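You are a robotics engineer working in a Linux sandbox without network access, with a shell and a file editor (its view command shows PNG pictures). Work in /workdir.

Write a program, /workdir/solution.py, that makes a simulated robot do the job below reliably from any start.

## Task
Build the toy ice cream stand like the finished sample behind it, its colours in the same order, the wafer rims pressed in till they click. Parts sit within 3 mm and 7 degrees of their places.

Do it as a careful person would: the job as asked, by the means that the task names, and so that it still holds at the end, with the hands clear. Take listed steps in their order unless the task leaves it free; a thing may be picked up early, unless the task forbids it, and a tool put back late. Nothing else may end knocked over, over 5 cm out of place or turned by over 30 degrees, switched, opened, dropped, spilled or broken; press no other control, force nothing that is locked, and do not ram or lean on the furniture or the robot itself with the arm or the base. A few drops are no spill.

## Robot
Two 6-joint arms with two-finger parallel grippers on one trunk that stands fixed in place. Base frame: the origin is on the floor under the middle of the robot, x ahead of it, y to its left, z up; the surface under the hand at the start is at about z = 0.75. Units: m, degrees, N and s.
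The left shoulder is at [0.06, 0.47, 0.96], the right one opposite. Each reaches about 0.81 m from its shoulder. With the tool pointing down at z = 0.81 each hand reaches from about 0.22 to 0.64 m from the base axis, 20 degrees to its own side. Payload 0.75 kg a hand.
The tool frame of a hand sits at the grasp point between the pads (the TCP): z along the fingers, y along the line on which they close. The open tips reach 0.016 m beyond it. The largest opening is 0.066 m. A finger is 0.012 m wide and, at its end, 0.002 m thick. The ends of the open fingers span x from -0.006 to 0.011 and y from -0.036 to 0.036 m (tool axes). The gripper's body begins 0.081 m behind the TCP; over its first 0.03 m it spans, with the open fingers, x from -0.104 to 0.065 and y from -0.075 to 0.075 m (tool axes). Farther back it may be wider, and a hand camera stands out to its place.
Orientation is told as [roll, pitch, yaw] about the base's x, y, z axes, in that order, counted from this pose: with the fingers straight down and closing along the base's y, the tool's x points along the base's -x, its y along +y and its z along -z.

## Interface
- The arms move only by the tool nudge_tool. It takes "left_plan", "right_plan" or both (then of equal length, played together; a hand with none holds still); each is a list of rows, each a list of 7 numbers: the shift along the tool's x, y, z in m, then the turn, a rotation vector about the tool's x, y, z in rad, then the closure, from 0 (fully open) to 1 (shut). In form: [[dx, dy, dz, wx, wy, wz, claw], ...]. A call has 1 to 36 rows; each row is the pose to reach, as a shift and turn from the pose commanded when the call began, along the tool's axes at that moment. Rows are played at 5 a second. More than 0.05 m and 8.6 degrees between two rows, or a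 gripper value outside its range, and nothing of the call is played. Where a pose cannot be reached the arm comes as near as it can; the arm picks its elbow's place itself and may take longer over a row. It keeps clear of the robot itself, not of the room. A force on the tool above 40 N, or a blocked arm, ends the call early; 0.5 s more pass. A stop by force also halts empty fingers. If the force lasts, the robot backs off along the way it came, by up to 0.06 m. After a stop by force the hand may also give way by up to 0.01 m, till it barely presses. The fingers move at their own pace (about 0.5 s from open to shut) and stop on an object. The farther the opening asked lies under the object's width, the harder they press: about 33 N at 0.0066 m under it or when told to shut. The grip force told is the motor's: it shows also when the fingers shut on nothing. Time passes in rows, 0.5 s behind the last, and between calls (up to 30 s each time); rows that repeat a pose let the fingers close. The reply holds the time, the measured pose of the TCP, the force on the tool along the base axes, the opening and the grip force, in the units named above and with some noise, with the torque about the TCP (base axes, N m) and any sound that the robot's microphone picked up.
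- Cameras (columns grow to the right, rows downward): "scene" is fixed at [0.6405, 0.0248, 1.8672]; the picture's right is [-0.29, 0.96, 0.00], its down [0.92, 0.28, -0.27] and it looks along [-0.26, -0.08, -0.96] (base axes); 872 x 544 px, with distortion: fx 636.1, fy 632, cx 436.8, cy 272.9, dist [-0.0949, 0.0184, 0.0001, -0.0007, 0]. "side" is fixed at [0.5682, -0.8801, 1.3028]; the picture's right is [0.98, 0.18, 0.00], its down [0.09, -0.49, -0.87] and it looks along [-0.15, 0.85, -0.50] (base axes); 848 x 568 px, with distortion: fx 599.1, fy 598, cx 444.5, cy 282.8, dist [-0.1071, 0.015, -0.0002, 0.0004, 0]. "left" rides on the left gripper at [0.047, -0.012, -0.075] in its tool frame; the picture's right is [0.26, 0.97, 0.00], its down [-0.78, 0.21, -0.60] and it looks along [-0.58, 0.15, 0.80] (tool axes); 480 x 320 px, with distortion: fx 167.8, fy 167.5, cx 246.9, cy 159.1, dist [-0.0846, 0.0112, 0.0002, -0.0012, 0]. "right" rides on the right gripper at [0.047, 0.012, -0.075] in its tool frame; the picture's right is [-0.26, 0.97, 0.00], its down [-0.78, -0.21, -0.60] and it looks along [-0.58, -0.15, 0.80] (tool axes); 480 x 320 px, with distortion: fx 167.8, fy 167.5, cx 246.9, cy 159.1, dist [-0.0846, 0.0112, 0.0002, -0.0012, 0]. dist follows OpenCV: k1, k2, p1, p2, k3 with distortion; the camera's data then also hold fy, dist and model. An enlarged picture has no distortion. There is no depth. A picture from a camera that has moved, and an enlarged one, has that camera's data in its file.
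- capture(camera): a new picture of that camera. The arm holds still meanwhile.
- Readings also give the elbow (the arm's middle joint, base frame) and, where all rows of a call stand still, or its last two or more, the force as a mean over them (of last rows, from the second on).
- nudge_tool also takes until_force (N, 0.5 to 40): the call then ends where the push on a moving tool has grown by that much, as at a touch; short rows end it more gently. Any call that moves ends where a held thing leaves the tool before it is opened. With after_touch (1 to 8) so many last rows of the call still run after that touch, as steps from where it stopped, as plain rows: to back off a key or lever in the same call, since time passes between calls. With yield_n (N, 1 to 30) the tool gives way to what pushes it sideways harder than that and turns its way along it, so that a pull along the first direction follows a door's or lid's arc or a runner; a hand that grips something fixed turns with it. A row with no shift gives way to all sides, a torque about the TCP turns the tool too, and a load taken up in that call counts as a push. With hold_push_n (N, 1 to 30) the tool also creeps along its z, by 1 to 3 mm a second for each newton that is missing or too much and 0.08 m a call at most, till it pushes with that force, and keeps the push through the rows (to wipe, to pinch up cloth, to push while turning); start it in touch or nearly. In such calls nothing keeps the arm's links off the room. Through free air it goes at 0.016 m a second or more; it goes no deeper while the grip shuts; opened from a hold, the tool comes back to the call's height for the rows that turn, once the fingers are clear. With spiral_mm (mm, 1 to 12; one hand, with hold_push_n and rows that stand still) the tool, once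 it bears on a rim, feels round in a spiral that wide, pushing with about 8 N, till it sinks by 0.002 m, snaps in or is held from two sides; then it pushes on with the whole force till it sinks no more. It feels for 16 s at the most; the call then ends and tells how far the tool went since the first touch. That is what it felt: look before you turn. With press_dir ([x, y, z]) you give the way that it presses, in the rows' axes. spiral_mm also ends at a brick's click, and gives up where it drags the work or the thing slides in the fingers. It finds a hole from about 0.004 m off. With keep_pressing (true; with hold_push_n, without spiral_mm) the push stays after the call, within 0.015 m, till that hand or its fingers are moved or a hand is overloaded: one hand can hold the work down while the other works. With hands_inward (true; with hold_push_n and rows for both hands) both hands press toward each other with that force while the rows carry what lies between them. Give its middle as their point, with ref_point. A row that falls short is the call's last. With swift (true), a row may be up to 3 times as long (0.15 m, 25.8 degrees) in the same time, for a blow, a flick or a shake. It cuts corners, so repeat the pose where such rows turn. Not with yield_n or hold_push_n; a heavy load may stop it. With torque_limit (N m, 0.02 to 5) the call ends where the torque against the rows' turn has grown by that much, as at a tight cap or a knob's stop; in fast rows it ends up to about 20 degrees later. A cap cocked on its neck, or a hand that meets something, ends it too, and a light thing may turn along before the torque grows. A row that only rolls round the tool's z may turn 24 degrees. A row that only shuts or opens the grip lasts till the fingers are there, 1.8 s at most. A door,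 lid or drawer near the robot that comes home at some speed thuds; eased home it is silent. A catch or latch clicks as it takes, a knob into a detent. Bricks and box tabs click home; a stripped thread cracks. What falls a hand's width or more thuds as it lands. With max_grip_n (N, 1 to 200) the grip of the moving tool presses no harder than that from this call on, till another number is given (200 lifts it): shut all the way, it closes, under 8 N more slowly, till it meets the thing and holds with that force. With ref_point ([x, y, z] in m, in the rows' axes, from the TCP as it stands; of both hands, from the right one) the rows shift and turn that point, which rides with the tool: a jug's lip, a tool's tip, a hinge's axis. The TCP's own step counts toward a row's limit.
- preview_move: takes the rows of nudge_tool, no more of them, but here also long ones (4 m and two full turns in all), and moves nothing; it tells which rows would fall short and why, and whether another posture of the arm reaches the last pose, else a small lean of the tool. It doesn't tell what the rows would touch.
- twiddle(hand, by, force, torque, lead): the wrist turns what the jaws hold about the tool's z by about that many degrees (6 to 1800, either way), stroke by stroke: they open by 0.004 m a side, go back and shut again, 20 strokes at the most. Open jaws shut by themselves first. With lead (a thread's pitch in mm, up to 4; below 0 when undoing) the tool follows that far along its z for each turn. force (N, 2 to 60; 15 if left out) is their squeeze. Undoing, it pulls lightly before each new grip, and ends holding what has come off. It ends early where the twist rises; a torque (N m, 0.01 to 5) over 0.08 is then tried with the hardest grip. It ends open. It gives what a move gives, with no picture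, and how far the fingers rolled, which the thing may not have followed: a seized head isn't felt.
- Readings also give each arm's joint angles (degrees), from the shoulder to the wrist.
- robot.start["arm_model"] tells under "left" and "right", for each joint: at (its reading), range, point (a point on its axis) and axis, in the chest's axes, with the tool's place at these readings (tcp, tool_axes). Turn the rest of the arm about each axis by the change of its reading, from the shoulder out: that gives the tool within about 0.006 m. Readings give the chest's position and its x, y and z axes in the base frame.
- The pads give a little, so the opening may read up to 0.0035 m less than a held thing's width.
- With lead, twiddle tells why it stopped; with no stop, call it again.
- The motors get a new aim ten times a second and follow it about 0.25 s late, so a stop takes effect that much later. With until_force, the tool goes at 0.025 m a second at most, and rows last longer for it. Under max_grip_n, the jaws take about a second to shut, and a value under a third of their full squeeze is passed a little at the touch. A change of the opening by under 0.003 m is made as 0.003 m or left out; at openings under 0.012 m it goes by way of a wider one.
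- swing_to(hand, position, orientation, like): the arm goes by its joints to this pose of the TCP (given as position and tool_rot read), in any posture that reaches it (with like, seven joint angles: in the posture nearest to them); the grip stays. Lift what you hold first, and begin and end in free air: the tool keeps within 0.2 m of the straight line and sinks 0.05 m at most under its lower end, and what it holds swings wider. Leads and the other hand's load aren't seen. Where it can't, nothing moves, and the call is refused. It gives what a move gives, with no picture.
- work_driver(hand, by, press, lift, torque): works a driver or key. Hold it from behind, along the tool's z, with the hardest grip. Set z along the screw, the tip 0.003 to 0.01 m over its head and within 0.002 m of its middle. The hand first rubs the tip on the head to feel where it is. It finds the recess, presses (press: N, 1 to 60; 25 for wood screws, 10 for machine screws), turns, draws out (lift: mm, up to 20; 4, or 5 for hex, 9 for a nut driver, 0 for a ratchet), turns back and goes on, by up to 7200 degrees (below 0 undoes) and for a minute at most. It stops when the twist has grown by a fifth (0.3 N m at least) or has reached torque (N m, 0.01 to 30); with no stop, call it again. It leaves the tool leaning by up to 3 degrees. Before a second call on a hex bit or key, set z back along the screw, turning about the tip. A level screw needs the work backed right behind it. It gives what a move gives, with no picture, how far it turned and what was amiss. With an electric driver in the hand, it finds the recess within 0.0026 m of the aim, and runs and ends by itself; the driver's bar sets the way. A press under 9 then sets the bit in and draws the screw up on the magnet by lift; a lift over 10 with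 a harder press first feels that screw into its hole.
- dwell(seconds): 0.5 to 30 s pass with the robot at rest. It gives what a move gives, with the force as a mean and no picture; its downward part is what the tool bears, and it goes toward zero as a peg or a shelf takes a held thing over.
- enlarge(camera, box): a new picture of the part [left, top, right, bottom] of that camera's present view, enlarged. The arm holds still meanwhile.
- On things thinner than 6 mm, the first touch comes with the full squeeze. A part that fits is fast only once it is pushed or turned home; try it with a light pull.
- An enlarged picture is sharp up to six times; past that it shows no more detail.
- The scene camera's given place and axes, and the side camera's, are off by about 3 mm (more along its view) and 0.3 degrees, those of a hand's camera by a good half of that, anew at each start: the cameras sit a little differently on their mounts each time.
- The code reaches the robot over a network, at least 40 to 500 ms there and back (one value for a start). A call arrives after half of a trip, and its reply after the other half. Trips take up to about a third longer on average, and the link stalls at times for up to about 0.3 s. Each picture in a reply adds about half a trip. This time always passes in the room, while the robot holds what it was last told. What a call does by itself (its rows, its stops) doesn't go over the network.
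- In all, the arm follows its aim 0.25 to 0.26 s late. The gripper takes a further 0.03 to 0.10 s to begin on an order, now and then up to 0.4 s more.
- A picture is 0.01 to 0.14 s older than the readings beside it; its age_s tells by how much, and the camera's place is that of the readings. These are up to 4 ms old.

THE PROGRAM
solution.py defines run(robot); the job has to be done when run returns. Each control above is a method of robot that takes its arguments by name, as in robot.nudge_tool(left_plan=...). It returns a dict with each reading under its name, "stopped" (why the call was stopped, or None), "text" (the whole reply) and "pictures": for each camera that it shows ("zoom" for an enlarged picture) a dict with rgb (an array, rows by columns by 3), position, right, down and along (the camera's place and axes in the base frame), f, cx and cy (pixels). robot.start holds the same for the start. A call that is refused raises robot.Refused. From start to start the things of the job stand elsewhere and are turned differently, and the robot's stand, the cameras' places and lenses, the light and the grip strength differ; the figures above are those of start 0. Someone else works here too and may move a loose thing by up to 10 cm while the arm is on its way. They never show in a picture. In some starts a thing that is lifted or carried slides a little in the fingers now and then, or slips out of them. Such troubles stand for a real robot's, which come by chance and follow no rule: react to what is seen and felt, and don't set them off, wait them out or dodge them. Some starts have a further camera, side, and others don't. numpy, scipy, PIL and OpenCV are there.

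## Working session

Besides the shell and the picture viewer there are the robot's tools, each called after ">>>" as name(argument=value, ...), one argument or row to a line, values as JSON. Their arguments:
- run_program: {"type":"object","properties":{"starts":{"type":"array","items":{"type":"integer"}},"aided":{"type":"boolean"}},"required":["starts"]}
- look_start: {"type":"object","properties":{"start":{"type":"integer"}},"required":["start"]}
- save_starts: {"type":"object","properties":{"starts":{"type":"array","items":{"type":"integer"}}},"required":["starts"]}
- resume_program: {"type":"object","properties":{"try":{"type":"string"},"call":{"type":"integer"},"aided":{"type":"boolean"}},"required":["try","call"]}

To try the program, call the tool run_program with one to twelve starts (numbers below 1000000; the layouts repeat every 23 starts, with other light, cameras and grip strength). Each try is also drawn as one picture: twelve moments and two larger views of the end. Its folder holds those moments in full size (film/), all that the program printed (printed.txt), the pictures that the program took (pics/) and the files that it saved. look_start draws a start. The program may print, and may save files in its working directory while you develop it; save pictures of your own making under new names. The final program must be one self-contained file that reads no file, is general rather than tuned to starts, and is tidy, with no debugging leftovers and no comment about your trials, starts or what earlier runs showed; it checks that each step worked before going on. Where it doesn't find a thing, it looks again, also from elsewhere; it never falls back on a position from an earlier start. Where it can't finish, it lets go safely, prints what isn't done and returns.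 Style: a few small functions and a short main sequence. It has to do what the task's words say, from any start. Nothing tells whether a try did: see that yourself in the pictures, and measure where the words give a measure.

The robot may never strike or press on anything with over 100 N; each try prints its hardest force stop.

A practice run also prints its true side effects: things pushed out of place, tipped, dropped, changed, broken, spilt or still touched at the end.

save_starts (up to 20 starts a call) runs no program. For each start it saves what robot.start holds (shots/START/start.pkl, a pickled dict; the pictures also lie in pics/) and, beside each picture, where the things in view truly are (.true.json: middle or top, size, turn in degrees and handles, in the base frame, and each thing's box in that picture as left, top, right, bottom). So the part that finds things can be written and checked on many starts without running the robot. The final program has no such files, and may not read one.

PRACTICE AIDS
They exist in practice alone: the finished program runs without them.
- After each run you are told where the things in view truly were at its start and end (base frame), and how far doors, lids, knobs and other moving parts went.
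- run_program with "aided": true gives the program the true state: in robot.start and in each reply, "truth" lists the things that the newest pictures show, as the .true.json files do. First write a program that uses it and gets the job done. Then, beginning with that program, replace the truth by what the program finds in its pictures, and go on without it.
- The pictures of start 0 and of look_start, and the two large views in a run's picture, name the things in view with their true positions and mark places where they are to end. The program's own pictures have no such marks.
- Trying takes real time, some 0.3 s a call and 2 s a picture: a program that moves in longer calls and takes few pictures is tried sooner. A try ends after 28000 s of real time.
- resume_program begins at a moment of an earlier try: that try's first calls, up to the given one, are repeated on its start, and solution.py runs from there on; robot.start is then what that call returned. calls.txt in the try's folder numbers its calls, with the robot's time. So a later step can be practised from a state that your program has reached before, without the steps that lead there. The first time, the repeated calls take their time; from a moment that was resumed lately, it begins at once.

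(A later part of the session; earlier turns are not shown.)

```bash
cd /workdir && cat src/p6_planning.py
```

```text
# ---------------------------------------------------------------- planning

# How each part is usually held.  The grip's offset along the part's x, its height, its heading and its skew; how far
# the fingertips reach past the contact, best first (mm and degrees); a cost.
GRIPS = {
    'pillar': [(0, 48, 0, 0, (9,), 0), (0, 48, 30, 0, (9, 5), 4)],
    'deck': [(x, 5, 0, 0, (3.5, 2, .5, -1, -2.5), abs(x) / 10) for x in (0, -34, 34, -68, 68, -92, 92)],
    'cone': [(0, 69, 0, 0, (10,), 0), (0, 69, 30, 0, (10,), 2.5), (0, 45, 0, 0, (7,), 4), (0, 45, 30, 0, (7,), 6), (0, 25, 30, 0, (5,), 8)],
    'rim': [(0, 12.7, 0, 0, (8, 5, 2), 0), (0, 12.7, 0, 0, (-1, -3), 5)],
    'scoop': [(0, 26, 0, 0, (7,), 0)],
}
# How it can be held at a pinch: the least and the most of the same five figures.
PINCHES = {
    'pillar': [(0, 15, -30, 0, 3), (0, 58, 30, 0, 9)],
    'deck': [(-104, 5, -8, 0, -2.5), (104, 5, 8, 0, 3.5)],
    'cone': [(0, 16, -30, -22, 2), (0, 69, 30, 22, 10)],
    'rim': [(0, 12.7, -30, -6, 1), (0, 12.7, 30, 6, 8)],
    'scoop': [(0, 25, -8, -45, 2), (0, 30, 8, 45, 8)],
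}
LIKE_SIDES = {'pillar': 6, 'deck': 2, 'cone': 6, 'rim': 6, 'scoop': 24}
LIFT = {'pillar': .035, 'deck': .035, 'cone': .066, 'rim': .03, 'scoop': .035}
PAD_X, BACK_OFF, FAR = 2.5 * MM, .055, .03
PLATFORM_X, PLATFORM_Z = .178, .833
MOVE_COST, TIP_COST = 8, 4
SETTLES = {'cone': (40, 105), 'rim': (0, 83)}   # from these tilts a part that is let go settles as such parts lie
SCOOP_ON_SIDE = 114


def sides_of(kind):
    """The turns about its own axis that leave a part as it is."""
    return pose(rz(np.arange(LIKE_SIDES[kind]) * 2 * np.pi / LIKE_SIDES[kind]))


def grip_pose(offset, height, heading, skew, bite, lean):
    """The tool's pose in the frame of the part."""
    R = rz(heading * DEG) @ rx(skew * DEG) @ ry(lean * DEG) @ DOWN
    contact = np.stack(np.broadcast_arrays(offset, 0, height), -1) * MM
    return pose(R, contact) @ pose(p=np.multiply.outer(bite * MM - TIP, UP) - [PAD_X, 0, 0])


class Grip:
    """A way to hold a part: the tool's pose G in its frame, its width there, the opening (mm) to come with,
    and the force to hold it with: a cone's taper would shoot it out of a hard grip."""

    def __init__(self, kind, figures, cost, usual=True):
        self.figures, self.G, self.cost, self.usual = figures, grip_pose(*figures), cost, usual
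        self.force = 15 if kind == 'cone' else 200
        points = apply(inv(self.G), SHAPES[kind].points) - [PAD_X, 0, TIP]
        beside = np.maximum(np.abs(points[:, 0]) - 6 * MM + .2 * points[:, 2], points[:, 2])
        held, near = (points[beside <= max(beside.min(), margin)] for margin in (0, 3 * MM))
        self.G, self.width = self.G @ shift(y=(held[:, 1].min() + held[:, 1].max()) / 2), np.ptp(held[:, 1])
        self.opening = min(int(max(self.width / MM + 9.5, np.ptp(near[:, 1]) / MM + 7)), 65)
        skin, on_pads = apply(inv(self.G), SHAPES[kind].skin), held[held[:, 2] > -20 * MM, 1]
        self.fits = (len(on_pads) > 0 and np.ptp(on_pads) > max(self.width - 1 * MM, 10 * MM)
                     and min(solid.distance(skin).min() for solid in hand_shape(self.opening)) > 2 * MM)


@functools.cache
def grips_of(kind):
    grips = [Grip(kind, (*where, bite, lean), cost + .25 * (bites[0] - bite))
             for *where, bites, cost in GRIPS[kind] for bite in bites for lean in range(-170, 181, 10)]
    return [grip for grip in grips if grip.fits]


class Place:
    """A pose for a part, on the table or on a support that may still be moved; rest is the place that it settles into."""

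    def __init__(self, support, T, rest=None):
        self.support, self.offset, self.rest = support, inv(support.T) @ T if support else T, rest or self

    @property
    def T(self):
        return self.support.T @ self.offset if self.support else self.offset


class Room:
    """What a hand has to keep clear of."""

    def __init__(self, things, clutter=np.zeros((0, 3)), wall=np.inf):
        self.things, self.wall = things, wall
        edge = np.linspace((PLATFORM_X, -.62, PLATFORM_Z), (PLATFORM_X, .62, PLATFORM_Z), 200)
        self.points = np.vstack([apply(t.T, t.shape.skin) for t in things] + [clutter, edge])

    def off_furniture(self, points):
        x, z = points[..., 0], points[..., 2]
        return np.minimum(np.minimum(z - TABLE, self.wall - x), np.maximum(x - PLATFORM_X, z - PLATFORM_Z)).min(-1)

    def clearance(self, solids, poses):
        """How near the solids come to any of the things at each of these poses, up to FAR."""
        if len(poses) > 12:
            return np.concatenate([self.clearance(solids, poses[i:i + 12]) for i in range(0, len(poses), 12)])
        corners = apply(poses, np.vstack([s.corners for s in solids]))
        low, high = corners.min((0, 1)) - FAR, corners.max((0, 1)) + FAR
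        points = apply(inv(poses), self.points[((self.points > low) & (self.points < high)).all(1)])
        least = np.full(len(poses), FAR)
        for solid in solids:
            i, j = np.nonzero(np.square(points - solid.middle).sum(2) < (solid.radius + FAR) ** 2)
            np.minimum.at(least, i, solid.distance(points[i, j]))
        for thing in self.things:
            i, j = np.nonzero(np.square(corners - thing.middle).sum(2) < (thing.shape.radius + FAR) ** 2)
            if len(i):
                np.minimum.at(least, i, thing.shape.distance(apply(inv(thing.T), corners[i, j])))
        return least

    def off_forearm(self, arm, q):
        elbow, wrist, _ = links(q)
        along = arm.shoulder + np.linspace(elbow, wrist, 7).reshape(-1, 3)
        return cdist(along, self.points[self.points[:, 2] > along[:, 2].min() - .08]).min(initial=1) - .045


def way_in(T, lift):
    """Tool poses on the two ways to and from T: along the fingers and from straight above."""
    T = T[..., None, :, :]
    return np.concatenate([T @ pose(p=np.outer([0, .2, .5, 1], -UP * BACK_OFF)), above(T, np.array([.25, .55, 1]) * lift)], -3)


def effort(arm, T, kind, openings, room):
    """How awkward each of the tool poses T is for the arm; infinite where it is out of the question."""
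    cost, lean, openings = np.full(len(T), np.inf), np.pi - tilt_of(T), np.broadcast_to(openings, len(T))
    for opening in set(openings):
        i = np.flatnonzero((openings == opening) & (lean < 72 * DEG))
        q = arm.joints(way_in(T[i], LIFT[kind])[:, [0, 3, 6]])
        floor = room.off_furniture(apply(T[i], np.vstack([s.corners for s in hand_shape(opening)])))
        fine = in_range(q).all(1) & (np.ptp(q, axis=1).max(1) < 50 * DEG) & (floor > 1.2 * MM)
        strains = [lean[i] / 40, (q[:, :, 1].max(1) - 64 * DEG) / 3, (50 * DEG - q[:, :, 2].min(1)) / 14, (30 * DEG - q[:, :, 4].min(1)) / 14]
        cost[i] = np.where(fine, np.square(np.maximum(strains, 0) / DEG).sum(0) + (lean[i] / (55 * DEG)) ** 6, np.inf)
    return cost


def crowding(arm, T, kind, opening, room):
    """The cost of coming near other things on the way to and from the tool pose T."""
    free = min(room.clearance(hand_shape(opening), way_in(T, LIFT[kind])).min(), room.off_forearm(arm, arm.joints(T)))
    return 16 * MM / (max(free, 0) + 1 * MM) + 3 * max(0, 1 - free / MM) if free > -3 * MM else np.inf


def cheapest(arm, tools, kind, openings, room):
    """The least cost of these tool poses, and which of them has it."""
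    cost, best, openings = effort(arm, tools, kind, openings, room), (np.inf, None), np.broadcast_to(openings, len(tools))
    for i in np.argsort(cost):
        if cost[i] < best[0]:
            best = min(best, (cost[i] + crowding(arm, tools[i], kind, openings[i], room), i), key=lambda pair: pair[0])
    return best


def tools_at(poses, kind, grips):
    """The tool's pose for each pose of a part, each grip and each side; and the opening for each."""
    tools = np.array(poses)[:, None, None] @ sides_of(kind) @ np.array([grip.G for grip in grips])[:, None]
    return tools, np.broadcast_to([[grip.opening] for grip in grips], tools.shape[:3]).ravel()


def easiest_pick(arms, thing, room):
    tools, openings = tools_at([thing.T], thing.kind, grips_of(thing.kind))
    return min(cheapest(arm, tools.reshape(-1, 4, 4), thing.kind, openings, room)[0] for arm in arms)


def improvised(arm, thing, room):
    """Grips for a part that lies too awkwardly for the usual ones: many are drawn, and the best are varied."""
    kind, best = thing.kind, []
    low, high = np.c_[PINCHES[kind], [-180, 180]]
    draws, sides = CHANCE.uniform(low, high, (30000, 6)), CHANCE.choice(thing.T @ sides_of(kind), 30000)
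    for scatter in (.1, .06, .04, 0):
        for i in np.flatnonzero(effort(arm, sides @ grip_pose(*draws.T), kind, 30, room) < np.inf)[:150 if best else 500]:
            skew, bite = draws[i, 3:5]
            grip = Grip(kind, draws[i], 6 + (skew / 12) ** 2 + .4 * (high[4] - bite), usual=False)
            if grip.fits:
                best.append((grip.cost + cheapest(arm, sides[[i]] @ grip.G, kind, grip.opening, room)[0], grip, sides[i]))
        best = sorted((trial for trial in best if trial[0] < np.inf), key=lambda trial: trial[0])[:8]
        if not best:
            break
        draws, sides = np.array([grip.figures for _, grip, _ in best] * 100), np.array([side for *_, side in best] * 100)
        draws = np.clip(draws + scatter * CHANCE.normal(size=draws.shape) * np.minimum(high - low, 100), low, high)
    return [grip for _, grip, _ in best]


def route(arms, thing, goals, stations, room, doubt, direct=True, more_grips=()):
    """The cheapest way to get a part to one of the goals, by way of stations if need be or if it may not go direct.

    Returns its cost and its first move: the part, the arm, its grip, its pose at the part, and the place to take it to."""
    kind, grips, places = thing.kind, [*grips_of(thing.kind), *more_grips], [Place(None, thing.T), *goals, *stations]
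    tools, openings = tools_at([place.T for place in places], kind, grips)
    cost = np.stack([effort(arm, tools.reshape(-1, 4, 4), kind, openings, room).reshape(tools.shape[:3]) for arm in arms], 1)
    cost[0] += doubt * CHANCE.random(cost.shape[1:]) * 2
    cost[[place.support is not None for place in places], :, len(grips_of(kind)):] = np.inf
    rests = np.array([places.index(place.rest) for place in places])
    per_move, least, checked = np.tile([MOVE_COST + g.cost for g in grips], len(arms)), cost.min(3), set()
    while True:
        C = least.reshape(len(places), -1)
        to_go, plans = np.r_[np.inf, np.zeros(len(goals)), np.full(len(stations), np.inf)], []
        for first in (False, False, True):
            onward = C + to_go[:, None]
            if first and not direct:
                onward[:1 + len(goals)] = np.inf
            whole = C + onward.min(0) + per_move
            plans.append((whole.argmin(1), onward.argmin(0)))
            to_go[1:] = (np.minimum(to_go, whole.min(1))[rests] + TIP_COST * (rests != range(len(rests))))[1:]
        if whole[0].min() == np.inf:
            return np.inf, None
        at, stops = 0, []
        for best_grip, best_place in reversed(plans):
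            if not 0 < at <= len(goals):
                a, g = divmod(best_grip[at], len(grips))
                to = best_place[best_grip[at]]
                stops += [(place, a, g, cost[place, a, g].argmin()) for place in (at, to)]
                at = rests[to]
        unchecked = set(stops) - checked
        if not unchecked:
            (_, a, g, side), (to, *_) = stops[:2]
            return whole[0].min(), (thing, arms[a], grips[g], tools[0, g, side], places[to])
        for place, a, g, side in unchecked:
            cost[place, a, g, side] += crowding(arms[a], tools[place, g, side], kind, grips[g].opening, room)
            least[place, a, g] = cost[place, a, g].min()
        checked |= unchecked


def best_release(arm, places, room):
    """The best of the places for the part as it sits in the fingers, turned to its best side, or None.
    If need be, a place on the table is raised a little."""
    for rise in (0, 4 * MM, 9 * MM, 20 * MM)[:1 if places[0].support else None]:
        turned = [Place(place.support, above(place.T, rise) @ side) for place in places for side in sides_of(arm.load.kind)]
        _, best = cheapest(arm, np.array([place.T for place in turned]) @ inv(arm.load.T), arm.load.kind, arm.hold.opening, room)
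        if best is not None:
            return turned[best]
    return None


def clear_way(arm, goal, room):
    """The legs of a way by the joints to goal, raised as far as it takes to keep clear of things."""
    def margin(path):
        T = arm.tool_at(path)
        movers = [(hand_shape(round(arm.gap / MM)), T)] + ([(arm.load.shape.solids, T @ arm.load.T)] if arm.load else [])
        return np.min([np.minimum(room.clearance(solids, poses), room.off_furniture(apply(poses, np.vstack([s.corners for s in solids]))))
                       for solids, poses in movers], 0)

    ends, best = margin(np.array([arm.q, goal])), (-np.inf, None)
    for first, last in sorted(itertools.product((0, 5, 11, 20, 32), repeat=2), key=sum):
        stops = [arm.q, arm.q - np.eye(6)[1] * first * DEG, goal - np.eye(6)[1] * last * DEG, goal]
        legs = [joint_line(a, b) for a, b in zip(stops, stops[1:]) if np.abs(a - b).max() > TINY]
        path = np.vstack([np.linspace(a, b, 3)[1:] for a, b in itertools.pairwise(np.vstack([arm.q, *legs]))] or [goal])
        tips = arm.tool_at(path)[:, :3, 3]
        wanted = np.min([np.full(len(path), .025), *(end - 2 * MM + .3 * norm(tips - arm.tool_at(q)[:3, 3])
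                                                     for end, q in zip(ends, (arm.q, goal)))], 0)
        short = min((margin(path) - wanted).min(), room.off_forearm(arm, path), 0)
        best = max(best, (short, legs), key=lambda way: way[0])
        if short == 0:
            break
    return best[1]
```

```bash
cd /workdir && cat src/p3_arm.py
```

```text
# ---------------------------------------------------------------- arms

UPPER, FORE, HAND, BEND = .3058, .3, .19975, 78.775 * DEG
HAND_TO_TOOL = np.array([[0, 0, 1.], [0, 1, 0], [-1, 0, 0]])
DOWN = np.diag([-1., 1, -1])
SIDES = {'left': 1, 'right': -1}
OPENING = 66 * MM
# The joints, here: waist, shoulder, elbow, forearm roll, wrist pitch, wrist roll.  Moves are planned between LOW and HIGH.
LOW, HIGH = np.array([[-150, -85, 20, -150, 7, -170], [150, 68.5, 165, 150, 120, 170]]) * DEG
STOPS = np.array([[-170, -100, 13, -174, 2, -174], [170, 69.8, 172, 174, 125, 174]]) * DEG
PLAY = np.array([.29, .47, .41, .1, .12, .15]) * DEG   # how far friction leaves each behind its aim
GIVE = np.array([0, .77, .71, 6.3, 3.3, 0]) * DEG      # how far each gives to the arm's weight
STIFFNESS = np.array([83, 245, 245, 52, 88, 50])       # N m / rad
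SCATTER = .13 * DEG                                    # of where each comes to rest


def links(q):
    """Elbow, wrist and tool pose, from the shoulder."""
    q = np.moveaxis(q, -1, 0)
    waist = rz(q[0])
    elbow = (waist @ ry(q[1] - BEND))[..., 0] * UPPER
    forearm = waist @ ry(q[1] + q[2] - np.pi / 2)
    wrist = elbow + forearm[..., 0] * FORE
    hand = forearm @ rx(q[3]) @ ry(q[4]) @ rx(q[5])
    return elbow, wrist, pose(hand @ HAND_TO_TOOL, wrist + hand[..., 0] * HAND)


def forward(q):
    return links(q)[2]


def backward(T):
    """The joint angles for tool poses; where the arm is too short, it is stretched out toward them."""
    x, y, z = np.moveaxis(T[..., :3, 3] - HAND * T[..., :3, 2], -1, 0)
    c = (x * x + y * y + z * z - UPPER ** 2 - FORE ** 2) / (2 * UPPER * FORE)
    bend = np.arccos(np.clip(c, -1, 1))
    rise = np.arctan2(z, np.hypot(x, y)) + np.arctan2(FORE * np.sin(bend), UPPER + FORE * np.cos(bend))
    waist = np.arctan2(y, x)
    M = np.swapaxes(rz(waist) @ ry(bend - rise), -1, -2) @ T[..., :3, :3] @ HAND_TO_TOOL.T
    return np.stack([waist, BEND - rise, np.pi / 2 - BEND + bend, np.arctan2(M[..., 1, 0], -M[..., 2, 0]),
                     np.arccos(np.clip(M[..., 0, 0], -1, 1)), np.arctan2(M[..., 0, 1], M[..., 0, 2])], -1)


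def in_range(q):
    return ((q > LOW) & (q < HIGH)).all(-1)


def sag(q, force=ORIGIN, point=ORIGIN):
    """By how much the aim of each joint has to lead it to bear the arm's weight and exert the force at this point of the tool."""
    elbow, wrist, T = links(q[..., None, :] + np.vstack([np.eye(6) * TINY, np.zeros(6)]))
    height = elbow[..., 2] / UPPER + .73 * (wrist - elbow)[..., 2] / FORE + .09 * T[..., 2, 2]
    work = (T[..., :3, :3] @ point + T[..., :3, 3]) @ force
    strain = GIVE * height[..., None] + work[..., None] / STIFFNESS
    return (np.diagonal(strain, 0, -2, -1) - strain[..., 6, :]) / TINY


def between(A, B, step, turn_step=5 * DEG, least=1):
    """Poses on the straight way from A to B, ending with B."""
    x = untwist(B @ inv(A), A[:3, 3])
    n = int(np.ceil(max(norm(x[:3]) / step, norm(x[3:]) / turn_step, least, 1)))
    return twist(np.outer(np.arange(1, n + 1) / n, x), A[:3, 3]) @ A


def joint_line(a, b):
    """Joint angles on the straight way from a to b, close enough for one row each."""
    fine = np.linspace(a, b, 200)
    T = forward(fine)
    shifts = norm(np.diff(T[:, :3, 3], axis=0)) / .03
    turns = norm(np.diff(T[:, :3, :3], axis=0).reshape(-1, 9)) / np.sqrt(2) / (6.5 * DEG)
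    rows = np.r_[0, np.cumsum(np.maximum(np.maximum(shifts, turns), np.abs(b - a).max() / 200 / (8 * DEG)) + 1e-9)]
    marks = np.linspace(0, rows[-1], int(rows[-1]) + 2)[1:]
    return a + np.outer(np.interp(marks, rows, np.linspace(0, 1, 200)), b - a)


class Arm:
    """One arm.  errors holds what its readings are off by: the joints' zeros, its stand, its camera's mount.
    load is the part in its fingers, with its pose in the tool's frame; taken is that pose when the part last
    shifted, and hold the grip on it."""

    SPREAD = np.r_[[2 * DEG] * 6, [.006, .006, .003], [.4 * DEG] * 3, [.0013, .0013, .0035], [.25 * DEG] * 3]

    def __init__(self, robot, name):
        self.robot, self.name, self.side = robot, name, SIDES[name]
        self.shoulder = np.array([.06, .47 * self.side, .96])
        self.errors, self.claw = np.zeros(18), 0.0
        self.table = self.load = self.taken = self.hold = None
        self.read(robot.start)
        self.aim, self.goal, self.doubt = self.q + sag(self.q), self.q, np.full(6, SCATTER ** 2)
        self.slack, self.strain = np.zeros(6), np.zeros(6)
        self.mount = inv(self.T) @ View(robot.start['pictures'][name]).T

    def read(self, reply):
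        self.reply, self.gap = reply, reply[self.name + '_finger_gap']
        self.q = np.radians(reply[self.name + '_joint angles'])[[0, 1, 3, 4, 5, 6]] * self.mirror(-self.side)
        R = Rotation.from_euler('xyz', reply[self.name + '_tool_rot'], degrees=True).as_matrix() @ DOWN
        self.read_pose(pose(R, reply[self.name + '_position']))

    def read_pose(self, T):
        """The pose is read more finely than the joints are."""
        q = backward(shift(*-self.shoulder) @ T)
        if np.abs(q - self.q).max() < 2 * DEG:
            self.q = q

    @staticmethod
    def mirror(side):
        return np.array([side, 1, 1, side, 1, side])

    def stand(self, errors):
        return shift(*self.shoulder) @ twist(errors[6:12])

    def tool_at(self, q, errors=None):
        errors = self.errors if errors is None else errors
        return self.stand(errors) @ forward(q + errors[:6])

    def camera_at(self, q, errors):
        return self.tool_at(q, errors) @ self.mount @ twist(errors[12:])

    def look(self, things):
        """A picture from the hand's camera."""
        view = View(self.robot.capture(camera=self.name)['pictures'][self.name], self)
        self.read_pose(view.T @ inv(self.mount))
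        view.q, view.T = self.q, self.camera_at(self.q, self.errors)
        view.blind = cv2.dilate(view.paint(hand_shape(round(self.gap / MM))[:2], self.T), np.ones((7, 7)))
        return view.lit(things + [self.carried] if self.load else things)

    @staticmethod
    def zoom(whole, point, radius):
        """The part of a hand's picture around the point, as a camera that faces it would show it."""
        part, along = copy.copy(whole), unit(point - whole.eye)
        right = unit(np.cross(whole.T[:3, 1], along))
        part.T, part.dist, part.memory = pose(np.c_[right, np.cross(along, right), along], whole.eye), np.zeros(5), {}
        part.focal, half = whole.focal * 1.5, int(min(radius * whole.scale(point) * 1.5, 250))
        part.size, part.centre = np.full(2, 2 * half + 1), np.full(2, half)
        rays = np.dstack([*(np.mgrid[-half:half + 1, -half:half + 1][::-1] / part.focal[:, None, None]), np.ones(part.size)])
        pixels = whole.project(apply(part.T, rays)).astype(np.float32)
        part.rgb, part.blind = cv2.remap(whole.rgb, pixels, None, cv2.INTER_LINEAR), (~whole.shows(pixels)).astype(np.uint8)
        return part

    @property
    def T(self):
        return self.tool_at(self.q)

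    @property
    def carried(self):
        return self.load.at(self.T @ self.load.T)

    @property
    def holding(self):
        return self.load is not None and self.gap > 5 * MM

    def joints(self, T):
        return backward(inv(self.stand(self.errors)) @ T) - self.errors[:6]

    def play(self, aims):
        """Sends the joints' aims as rows."""
        aims = np.clip(aims, *STOPS)
        rows = [[*untwist(T).tolist(), self.claw] for T in inv(forward(self.aim)) @ forward(aims)]
        try:
            self.read(self.robot.nudge_tool(**{self.name + '_plan': rows}))
        except self.robot.Refused as refusal:
            raise Failed(f'a move was refused: {refusal}') from refusal
        self.aim = aims[-1]
        if self.reply['stopped']:
            self.aim, self.goal, self.doubt = self.q, self.q, np.full(6, DEG ** 2)
            raise Failed(f'the {self.name} arm was stopped: {self.reply["stopped"]}')

    def follow(self, path):
        """Goes through these joint angles in free air, leading each joint by what weight and friction take.
        Where it arrives tells by how much the aims are off."""
        for first in range(0, len(path), 36):
            part, before = path[first:first + 36], self.q
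            self.slack *= len(path) > 1
            self.play(part + sag(part) + self.friction(self.q, part))
            self.goal, self.strain = part[-1], np.zeros(6)
            self.doubt += np.square(.01 * (self.q - before)) + np.square(.2 * SCATTER)
            rest = self.q + sag(self.q)
            slid = (np.abs(self.slack) == 1) & (np.abs(self.q - before) > SCATTER)
            gain = slid * self.doubt / (self.doubt + SCATTER ** 2)
            aim = self.aim + gain * (rest + PLAY * self.slack - self.aim)
            self.aim, self.doubt = np.clip(aim, rest - PLAY - 2 * SCATTER, rest + PLAY + 2 * SCATTER), self.doubt * (1 - gain)

    def friction(self, start, path):
        leads = []
        for step in np.diff([start, *path], axis=0):
            self.slack = np.clip(self.slack + step / SCATTER, -1, 1)
            leads.append(PLAY * self.slack)
        return leads

    def move(self, T, step=.02):
        self.follow(self.joints(between(self.T, T, step)))

    def slide(self, T, force=ORIGIN, point=ORIGIN, step=1.5 * MM):
        """Moves in touch with something: on from the last goal, whether or not the tool has reached that,
        and more and more with this force at this point of the tool."""
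        strain = sag(self.joints(T), force, point) - sag(self.joints(T))
        path = self.joints(between(self.tool_at(self.goal), T, step, 1.5 * DEG, np.abs(strain - self.strain).max() / (.4 * DEG))[-36:])
        self.play(path + sag(path) + self.friction(self.goal, path) + np.linspace(self.strain, strain, len(path) + 1)[1:])
        self.goal, self.strain = path[-1], strain

    def settle(self, T, within, tries=3):
        """Corrects the pose till the tool is this near to T, or for so many tries if it is not far off."""
        misses = 0
        for attempt in itertools.count():
            distance, angle = apart(T, self.T)
            misses = misses + 1 if distance > within + 3 * MM else 0
            if misses > 2:
                raise Failed(f'the {self.name} hand is held up')
            if not misses and (attempt >= tries or (distance < within and angle < 1 * DEG)):
                return
            self.move(T)

    def line_up(self, T, point):
        """Brings this point of the tool over where it would be at T, ready for a move straight down."""
        self.move(T, .006)
        for _ in range(4):
            off = apply(self.T, point) - apply(T, point)
            if norm(off[:2]) > 1 * MM or off[2] < -2.5 * MM or apart(T, self.T)[1] > .7 * DEG:
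                self.move(above(T, max(off[2], 0)))
        self.slack *= 0

    def grip(self, gap, force=200):
        self.claw = float(np.clip(1 - gap / OPENING, 0, 1))
        rows = [[0, 0, 0, 0, 0, 0, self.claw]] * 2
        self.read(self.robot.nudge_tool(**{self.name + '_plan': rows}, max_grip_n=force))
```

```bash
cd /workdir && cat src/p5_calibration.py && for f in runs/0[2-4]*/log.txt; do grep -B3 -E "^Trying again.*(left the tool|is not in the fingers)" $f | grep -E "PUT|PICK|Trying|shut" | tail -3 | sed "s|^|${f:5:12} |" | cut -c1-130; done | head -60; ls -d runs/0[3-4]* | wc -l
```

```text
# ---------------------------------------------------------------- calibration

PARK = np.array([30, -28, 116, 0, 92, 0]) * DEG
LOOKOUTS = np.array([(-21, -5, 122, 0, 63, 0), (-10, 6, 116, -42, 53, -150), (-55, 34, 72, 20, 43, -120),
                     (-64, 4, 117, 35, 61, -60), (-32, 26, 80, 0, 93, -22), (-39, 25, 86, -6, 35, 0),
                     (-60, 28, 76, 0, 77, 90), (-27, 4, 121, 16, 20, 129)]) * DEG


def first_errors(arm, views, things):
    """The arm's errors roughly, from where each of its pictures seems to have been taken."""
    seen = []
    for view in views:
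        view.T = arm.camera_at(view.q, arm.errors)
        sure = sum(share > .6 for _, _, share in seen) >= 3
        frame, how_far = pose(p=apply(view.T, -.03 * UP)), spread(4, 4, 1, 1) if sure else spread(10, 10, 3.5, 3.5)
        motion, share = align(things, [view], frame, how_far, start=rough_align(things, view, frame, how_far))
        seen.append((view.q, inv(motion) @ view.T, share))

        def misses(errors):
            off = [untwist(inv(T) @ arm.camera_at(q, errors)) * share ** 2 for q, T, share in seen]
            return np.r_[(off / spread(2, 2, .4, .4)).ravel(), errors / arm.SPREAD]

        arm.errors = least_squares(misses, arm.errors, x_scale=arm.SPREAD, loss='soft_l1').x


def leeway(thing):
    """How far a thing may be from where the overhead camera saw it."""
    flat = tilt_of(thing.T) < 3 * DEG and thing.T[2, 3] < TABLE + 3 * MM
    return spread(4, .1, .02, 5) if flat else spread(4, 4, 5, 5)


def adjust(cameras, views, bodies, reaches=(3, 2, 1.5, 1.5)):
    """Fits the errors of all cameras and the poses of all bodies (lists of things) to the views at once."""
    spreads = [camera.SPREAD for camera in cameras] + [leeway(body[0]) for body in bodies]
    columns = np.split(np.arange(sum(map(len, spreads))), np.cumsum(list(map(len, spreads)))[:-1])
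    x = np.concatenate([camera.errors for camera in cameras] + [np.zeros(6)] * len(bodies))
    things = sum(bodies, [])
    for reach in reaches:
        rows = []
        for view in views:
            camera = view.camera
            view.T = camera.camera_at(view.q, camera.errors)
            jolts = view.T @ inv([camera.camera_at(view.q, camera.errors + d) for d in np.eye(len(camera.SPREAD)) * TINY])
            for body, own in zip(bodies, columns[len(cameras):]):
                motions = np.concatenate([jolts, twist(np.eye(6) * TINY, body[0].middle)])
                part = np.vstack([edge_rows(thing, view, things, reach, motions) for thing in body])
                rows.append(np.zeros((len(part), len(x) + 4)))
                rows[-1][:, np.r_[columns[cameras.index(camera)], own, -4:0]] = part
        step, _ = best_step(np.vstack(rows), reach, np.concatenate(spreads), x)
        x += step
        for camera, own in zip(cameras, columns):
            camera.errors = x[own]
        for body, own in zip(bodies, columns[len(cameras):]):
            move_along(body, twist(step[own], body[0].middle))
    for view in views:
        view.T = view.camera.camera_at(view.q, view.camera.errors)
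022_start6/l #77 PUT None [438.6 465.5 750.8]
022_start6/l Trying again: the cone is not in the fingers
031_start7/l    #205 shut 31.1
031_start7/l Trying again: the left arm was stopped: stopped in row 5 (left hand): the held thing left the tool; the commanded pos
038_start59/ #218 PUT base [500.   37.6 817.9]
038_start59/ Trying again: the left arm was stopped: stopped in row 2 (left hand): the held thing left the tool; the commanded pos
049_start86/ #179 PUT base [507.7 -22.8 817.8]
049_start86/ Trying again: the right arm was stopped: stopped in row 5 (right hand): the held thing left the tool; the commanded p
53
```

```bash
cd /workdir && cat dev/hooks.py
```

```text
# ======== development hooks
import pickle,time,traceback,sys,io,glob
np.set_printoptions(precision=1,suppress=True,linewidth=200)
KINDS={'stand base':'base','cone deck':'deck','stand pillar':'pillar','wafer cone':'cone','wafer rim':'rim','ice cream scoop':'scoop'}
class Spy:
    def __init__(s,r): s.what=''; s.hand=None; s.r=r; s.start=r.start; s.Refused=r.Refused; s.n=0; s.truth=[]; s.verbose=False; s.clock=0
    def __getattr__(s,name):
        if name in('k','dz'): raise AttributeError(name)
        def f(**k):
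            s.n+=1; s.last=out=getattr(s.r,name)(**k); s.truth=out.get('truth') or s.truth; s.clock=out.get('clock',s.clock)
            if name in('nudge_tool','dwell'):
                t=[l for l in out['text'].split('\n') if l.strip() and 'allow a turn' not in l and not l.startswith(('left_','right_','clock','chest'))]
                extra={a:b for a,b in k.items() if not a.endswith('_plan')}
                txt=' | '.join(t)
                if out['stopped'] or txt or s.verbose: print(f'      #{s.n}',extra,out['stopped'],txt[:400])
            return out
        return f
def _draw(view,things,name):
    im=(255*(np.clip(view.rgb[...,::-1],0,255)/255)**.8).astype(np.uint8); k=2 if view.size[0]<600 else 1
    im=cv2.resize(im,None,fx=k,fy=k,interpolation=cv2.INTER_CUBIC)
    for t in things:
        l=Outline(t,view,[o for o in things if o is not t])
        for p,r in zip((l.pixels+.5)*k-.5,l.border): cv2.circle(im,tuple(int(x) for x in np.round(p*16)),12,(0,255,255) if r else (255,255,0),-1,cv2.LINE_AA,4)
    cv2.putText(im,name,(5,22),0,.8,(0,0,255),2)
    cv2.imwrite(f'd{SPY.n:04d}_{name}.jpg',im)
class _P(pickle.Pickler):
    def persistent_id(s,o):
        if o is SPY: return ('spy',)
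        if isinstance(o,type) and globals().get(o.__name__) is o: return ('cls',o.__name__)
        if isinstance(o,Shape): return ('shape',[k for k in SHAPES if SHAPES[k] is o][0])
class _U(pickle.Unpickler):
    def persistent_load(s,p): return SPY if p[0]=='spy' else globals()[p[1]] if p[0]=='cls' else SHAPES[p[1]]
View.__getstate__=lambda s:{**s.__dict__,'memory':{},'rgb':s.rgb.astype(np.uint8)}
def _vs(s,d): s.__dict__.update(d); s.rgb=s.rgb.astype(np.float32)
View.__setstate__=_vs
def save_state(tag,*a):
    with open(f'{tag}{SPY.n:04d}.pkl','wb') as f: _P(f).dump((SPY.world,*a))
def load_state(path):
    out=_U(open(path,'rb')).load(); SPY.world=out[0]; SPY.n=int(path[-8:-4]); return out
@(lambda g:setattr(World,'__init__',(lambda f:lambda s,r:(f(s,r),setattr(SPY,'world',s))[0])(World.__init__)))
def _(): pass
def _d(A,B,p=None):
    x=untwist(B@inv(A),A[:3,3] if p is None else p); return f'{x[:3]*1000}{x[3:]/DEG}'
def _wrap(name,owner=None):
    def deco(g):
        f=getattr(owner,name) if owner else globals()[name]
        h=lambda *a,**k: g(f,*a,**k)
        if owner: setattr(owner,name,h)
        else: globals()[name]=h
    return deco
ALLK={**KINDS,'wooden cone stand':'rack','peg board':'board'}
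def _frame(world):
    A,B=[],[]
    for t in world.loose+[world.base]:
        c=[x['centre'] for x in SPY.truth if ALLK.get(x['name'])==t.kind and norm(t.middle-x['centre'])<.012]
        if c and t.kind!='cone': A.append(t.middle); B.append(c[0])
    if len(A)>=6 or not hasattr(SPY,'k'):
        A,B=np.array(A),np.array(B); SPY.k=np.polyfit(B[:,:2]@[1,1j],A[:,:2]@[1,1j],1); SPY.dz=np.median(A[:,2]-B[:,2])
def _true(thing):
    c=[x for x in SPY.truth if ALLK.get(x['name'])==thing.kind]
    if not c or not hasattr(SPY,'k'): return None
    x=min(c,key=lambda x:norm(thing.middle-x['centre'])); z=np.polyval(SPY.k,x['centre'][0]+1j*x['centre'][1])
    return np.array([z.real,z.imag,x['centre'][2]+SPY.dz]),x.get('tilt',0),x['yaw']+np.angle(SPY.k[0])/DEG
def _err(thing,true=None):
    true=true or _true(thing)
    if not true: return ''
    e=(thing.middle-true[0])*1000; n=LIKE_SIDES.get(thing.kind,2); yaw=(np.arctan2(thing.T[1,0],thing.T[0,0])/DEG-true[2]+180/n)%(360/n)-180/n
    dt=tilt_of(thing.T)/DEG-true[1]
    return f'ERR{e} {dt:.1f} '+('%.1f'%yaw if true[1]<15 and thing.kind!='scoop' else '-')+(' !!' if norm(e)>2.5 or abs(dt)>3.5 else '')
@_wrap('tracked')
def _(f,things,views,near,far,others,axes=np.eye(3)):
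    out=f(things,views,near,far,others,axes); SPY.tracked=out
    with open(f'case{SPY.n:04d}_{things[0].kind}.pkl','wb') as g: _P(g).dump((things,views,near,far,others,axes,_true(out[0][0]),getattr(SPY,'what','')))
    _draw(views[0],out[0]+(list(others) if SPY.what=='refit' else []),SPY.what+'_'+things[0].kind)
    return out
@_wrap('refit')
def _(f,world,body,views,how_far,*a):
    T=body[0].T; SPY.what='refit'; ok=f(world,body,views,how_far,*a)
    print(f'   #{SPY.n} refit',body[0].kind,_d(T,body[0].T),'share %.2f'%SPY.tracked[1],'FAR'*SPY.tracked[2],'' if ok else 'BAD',_err(body[0]))
    return ok
@_wrap('in_hand')
def _(f,world,arm):
    T=arm.load.T; SPY.what='hand'
    try: return f(world,arm)
    finally:
        if arm.holding: print(f'   #{SPY.n} in_hand gap %.1f/%.1f'%(arm.gap*1000,arm.hold.width*1000),_d(T,arm.load.T,np.array([0,0,.008])),'share %.2f'%SPY.tracked[1],'FAR'*SPY.tracked[2],_err(arm.carried))
@_wrap('begin',World)
def _(f,world):
    SPY.hand=[]; f(world); _frame(world)
    print('begin errors:',*[t.kind+_err(t) for t in world.loose+[world.base] if '!!' in _err(t)])
    v=world.view; W,H=v.size; tiles=[]
    if TILES:
        px=v.project(np.array([(x,y,z) for x in np.arange(.18,.8,.02) for y in np.arange(-.5,.62,.02) for z in (.75,.8)]+[(.72,y,.94) for y in (-.15,0,.15)]))
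        px=px[v.shows(px)]; w=int(.43*v.scale(np.array([.45,0,.75]))); h=int(w*H/W); lo,hi=px.min(0),px.max(0)
        for x in np.linspace(max(0,lo[0]-4),min(W,hi[0]+4)-w,int(np.ceil((hi[0]-lo[0])/(w-12)))).astype(int):
            for y in np.linspace(max(0,lo[1]-4),min(H,hi[1]+4)-h,int(np.ceil((hi[1]-lo[1])/(h-12)))).astype(int):
                if ((px>(x,y))&(px<(x+w,y+h))).all(1).sum()>4: tiles.append(SPY.enlarge(camera='scene',box=[int(x),int(y),int(x+w),int(y+h)])['pictures']['zoom'])
        r=SPY.capture(camera='scene')
        pickle.dump(dict(start=SPY.start,tiles=tiles,hand=SPY.hand,scene=r['pictures']['scene'],truth=r.get('truth')),open('data.pkl','wb'))
    SPY.hand=None
TILES=False
@_wrap('look',Arm)
def _(f,arm,things):
    v=f(arm,things)
    if getattr(SPY,'hand',None) is not None: SPY.hand.append((arm.name,arm.q,arm.gap,SPY.last['pictures'][arm.name]))
    return v
@_wrap('pick')
def _(f,world,thing,arm,grip,T):
    G=grip.G; lean=np.arctan2(-G[:2,2]@(rz(np.pi/2)@G[:3,1])[:2],-G[2,2])/DEG
    save_state('pick',thing,arm,grip,T)
    print(f'#{SPY.n} t={SPY.clock:.0f} cpu={time.process_time():.0f} PICK',thing.kind,thing.colour,thing.middle*1000,'tilt %.0f'%(tilt_of(thing.T)/DEG),arm.name,'usual' if grip.usual else 'IMPROV',np.array(grip.figures),'w %.1f tool %.0f'%(grip.width*1000,np.arccos(-T[2,2])/DEG),'q',arm.joints(T)/DEG)
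    return f(world,thing,arm,grip,T)
@_wrap('put')
def _(f,world,arm,place):
    save_state('put',arm,place)
    print(f'#{SPY.n} PUT',place.support and place.support.kind,place.T[:3,3]*1000)
    return f(world,arm,place)
def _low(f,arm,*a):
    SPY.T=a[0]; print(f'   #{SPY.n} lower q',arm.q/DEG,'tool %.0f'%(np.arccos(-arm.T[2,2])/DEG))
    SPY.log=True
    try: return f(arm,*a)
    finally: SPY.log=None
for _n in('lower','step_in'): _wrap(_n)(_low)
@_wrap('press_home')
def _(f,world,slot):
    save_state('press',slot); print(f'#{SPY.n} PRESS',slot); SPY.log='press'; SPY.T=world.place('rim',slot).T
    try: return f(world,slot)
    finally: SPY.log=None
@_wrap('sits_at',Thing)
def _(f,thing,T,*a):
    r=f(thing,T,*a)
    if apart(T,thing.T)[0]<.04: print('   sits_at',r,_d(T,thing.T,thing.middle))
    return r
@_wrap('play',Arm)
def _(f,arm,aims):
    try: return f(arm,aims)
    finally:
        if SPY.log=='press': print(f'      #{SPY.n} tip',(apply(arm.T,np.array([PAD_X,0,TIP]))-SPY.T[:3,3])*1000,'tool %.0f'%(np.arccos(-arm.T[2,2])/DEG),'F',np.array(arm.reply[arm.name+'_contact_force']))
        elif SPY.log: print(f'      #{SPY.n} at',_d(SPY.T,arm.carried.T),'F',np.array(arm.reply[arm.name+'_contact_force']))
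@_wrap('survey',World)
def _(f,world,*a,**k):
    if not any(t.load for t in world.arms): save_state('survey')
    before=world.things(); f(world,*a,**k); _draw(world.view,world.things(),'survey')
    print(f'   #{SPY.n} survey new:',[(t.kind,(t.middle*1000).round().tolist(),round(tilt_of(t.T)/DEG)) for t in world.things() if t not in before],'missing',world.missing())
    b=[t for t in SPY.truth if t['name']=='stand base']
    if b:
        _frame(world); B=pose(rz(b[0]['yaw']*DEG),[*b[0]['centre'][:2],TABLE]); out=[]
        for t in SPY.truth:
            p=apply(inv(B),np.array(t['centre']))*1000
            if t['name'] in KINDS and abs(p[0])<130 and abs(p[1])<40 and t is not b[0]: out.append('%s(%.0f,%.0f,%.0f;%d,%d)'%(KINDS[t['name']][:2],*p,(t['yaw']-b[0]['yaw']+30)%60-30,t.get('tilt',0)))
        print('      TRUE base',b[0]['centre'],b[0]['yaw'],*out)
@_wrap('colour_shows',World)
def _(f,world,thing,view):
    r=f(world,thing,view)
    if r<.7: print('      shows',thing.kind,'%.2f'%r)
    return r
@_wrap('seen_from_above',World)
def _(f,world,guess,view,others):
    r=f(world,guess,view,others); print('      above',guess.kind,bool(r),'%.2f'%fitted([guess],[view],spread(3,1,2,3),others,(12,8,5,3,2,1.5))[1]); return r
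@_wrap('find_stand',World)
def _(f,world):
    T=world.base.T; f(world); print('   FIND_STAND',_d(T,world.base.T),_err(world.base))
@_wrap('swung')
def _(f,arm,view,others):
    r=f(arm,view,others); print('      swung edges %.2f vs %.2f'%(edges_found(r,[view],others),edges_found(SPY.tracked[0][0],[view],others)),_err(r)); return r
@_wrap('read_label')
def _(f,world):
    save_state('label'); a=dict(world.flavours); f(world); print('FLAVOURS',world.flavours,'A reversed' if a!=world.flavours else '')
@_wrap('grip',Arm)
def _(f,arm,gap,*a):
    f(arm,gap,*a)
    if gap==0: print(f'   #{SPY.n} shut {a} %.1f'%(arm.gap*1000))
@_wrap('settle',Arm)
def _(f,arm,T,within,tries=3):
    seen=[]; mv=arm.move
    arm.move=lambda *a,**k:(seen.append(_d(T,arm.T)),mv(*a,**k))[1]
    try: return f(arm,T,within,tries)
    except Failed:
        print('      HELD',*seen,_d(T,arm.T),'q',arm.q/DEG,'want',arm.joints(T)/DEG,'F',np.array(arm.reply[arm.name+'_contact_force'])); seen=[]; raise
    finally:
        del arm.move
        if len(seen)>1: print('      settle',*seen,_d(T,arm.T))
@_wrap('shove')
def _(f,world,arm,ends):
    print(f'#{SPY.n} SHOVE',arm.name,*apply(ends,np.array([[PAD_X,0,TIP]]))*1000,'q',arm.joints(ends[0])/DEG); SPY.log='press'; SPY.T=np.eye(4)
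    try: return f(world,arm,ends)
    finally: SPY.log=None
_run=run
def run(robot):
    global SPY
    SPY=Spy(robot); SPY.log=None; t0=time.process_time(); real,buf=sys.stdout,io.StringIO(); sys.stdout=buf
    try: globals().get('experiment',_run)(SPY)
    except Exception: print(traceback.format_exc()[-900:])
    finally: sys.stdout=real; open('log.txt','w').write(buf.getvalue())
    print(*[l[:150] for l in buf.getvalue().split('\n') if l.startswith(('Trying','Not done','The stand','Cut short','A ','  File','Trace')) or 'Error' in l][-8:],sep='\n')
    print('END calls',SPY.n,'clock',SPY.clock,'cpu %.0f'%(time.process_time()-t0))
```

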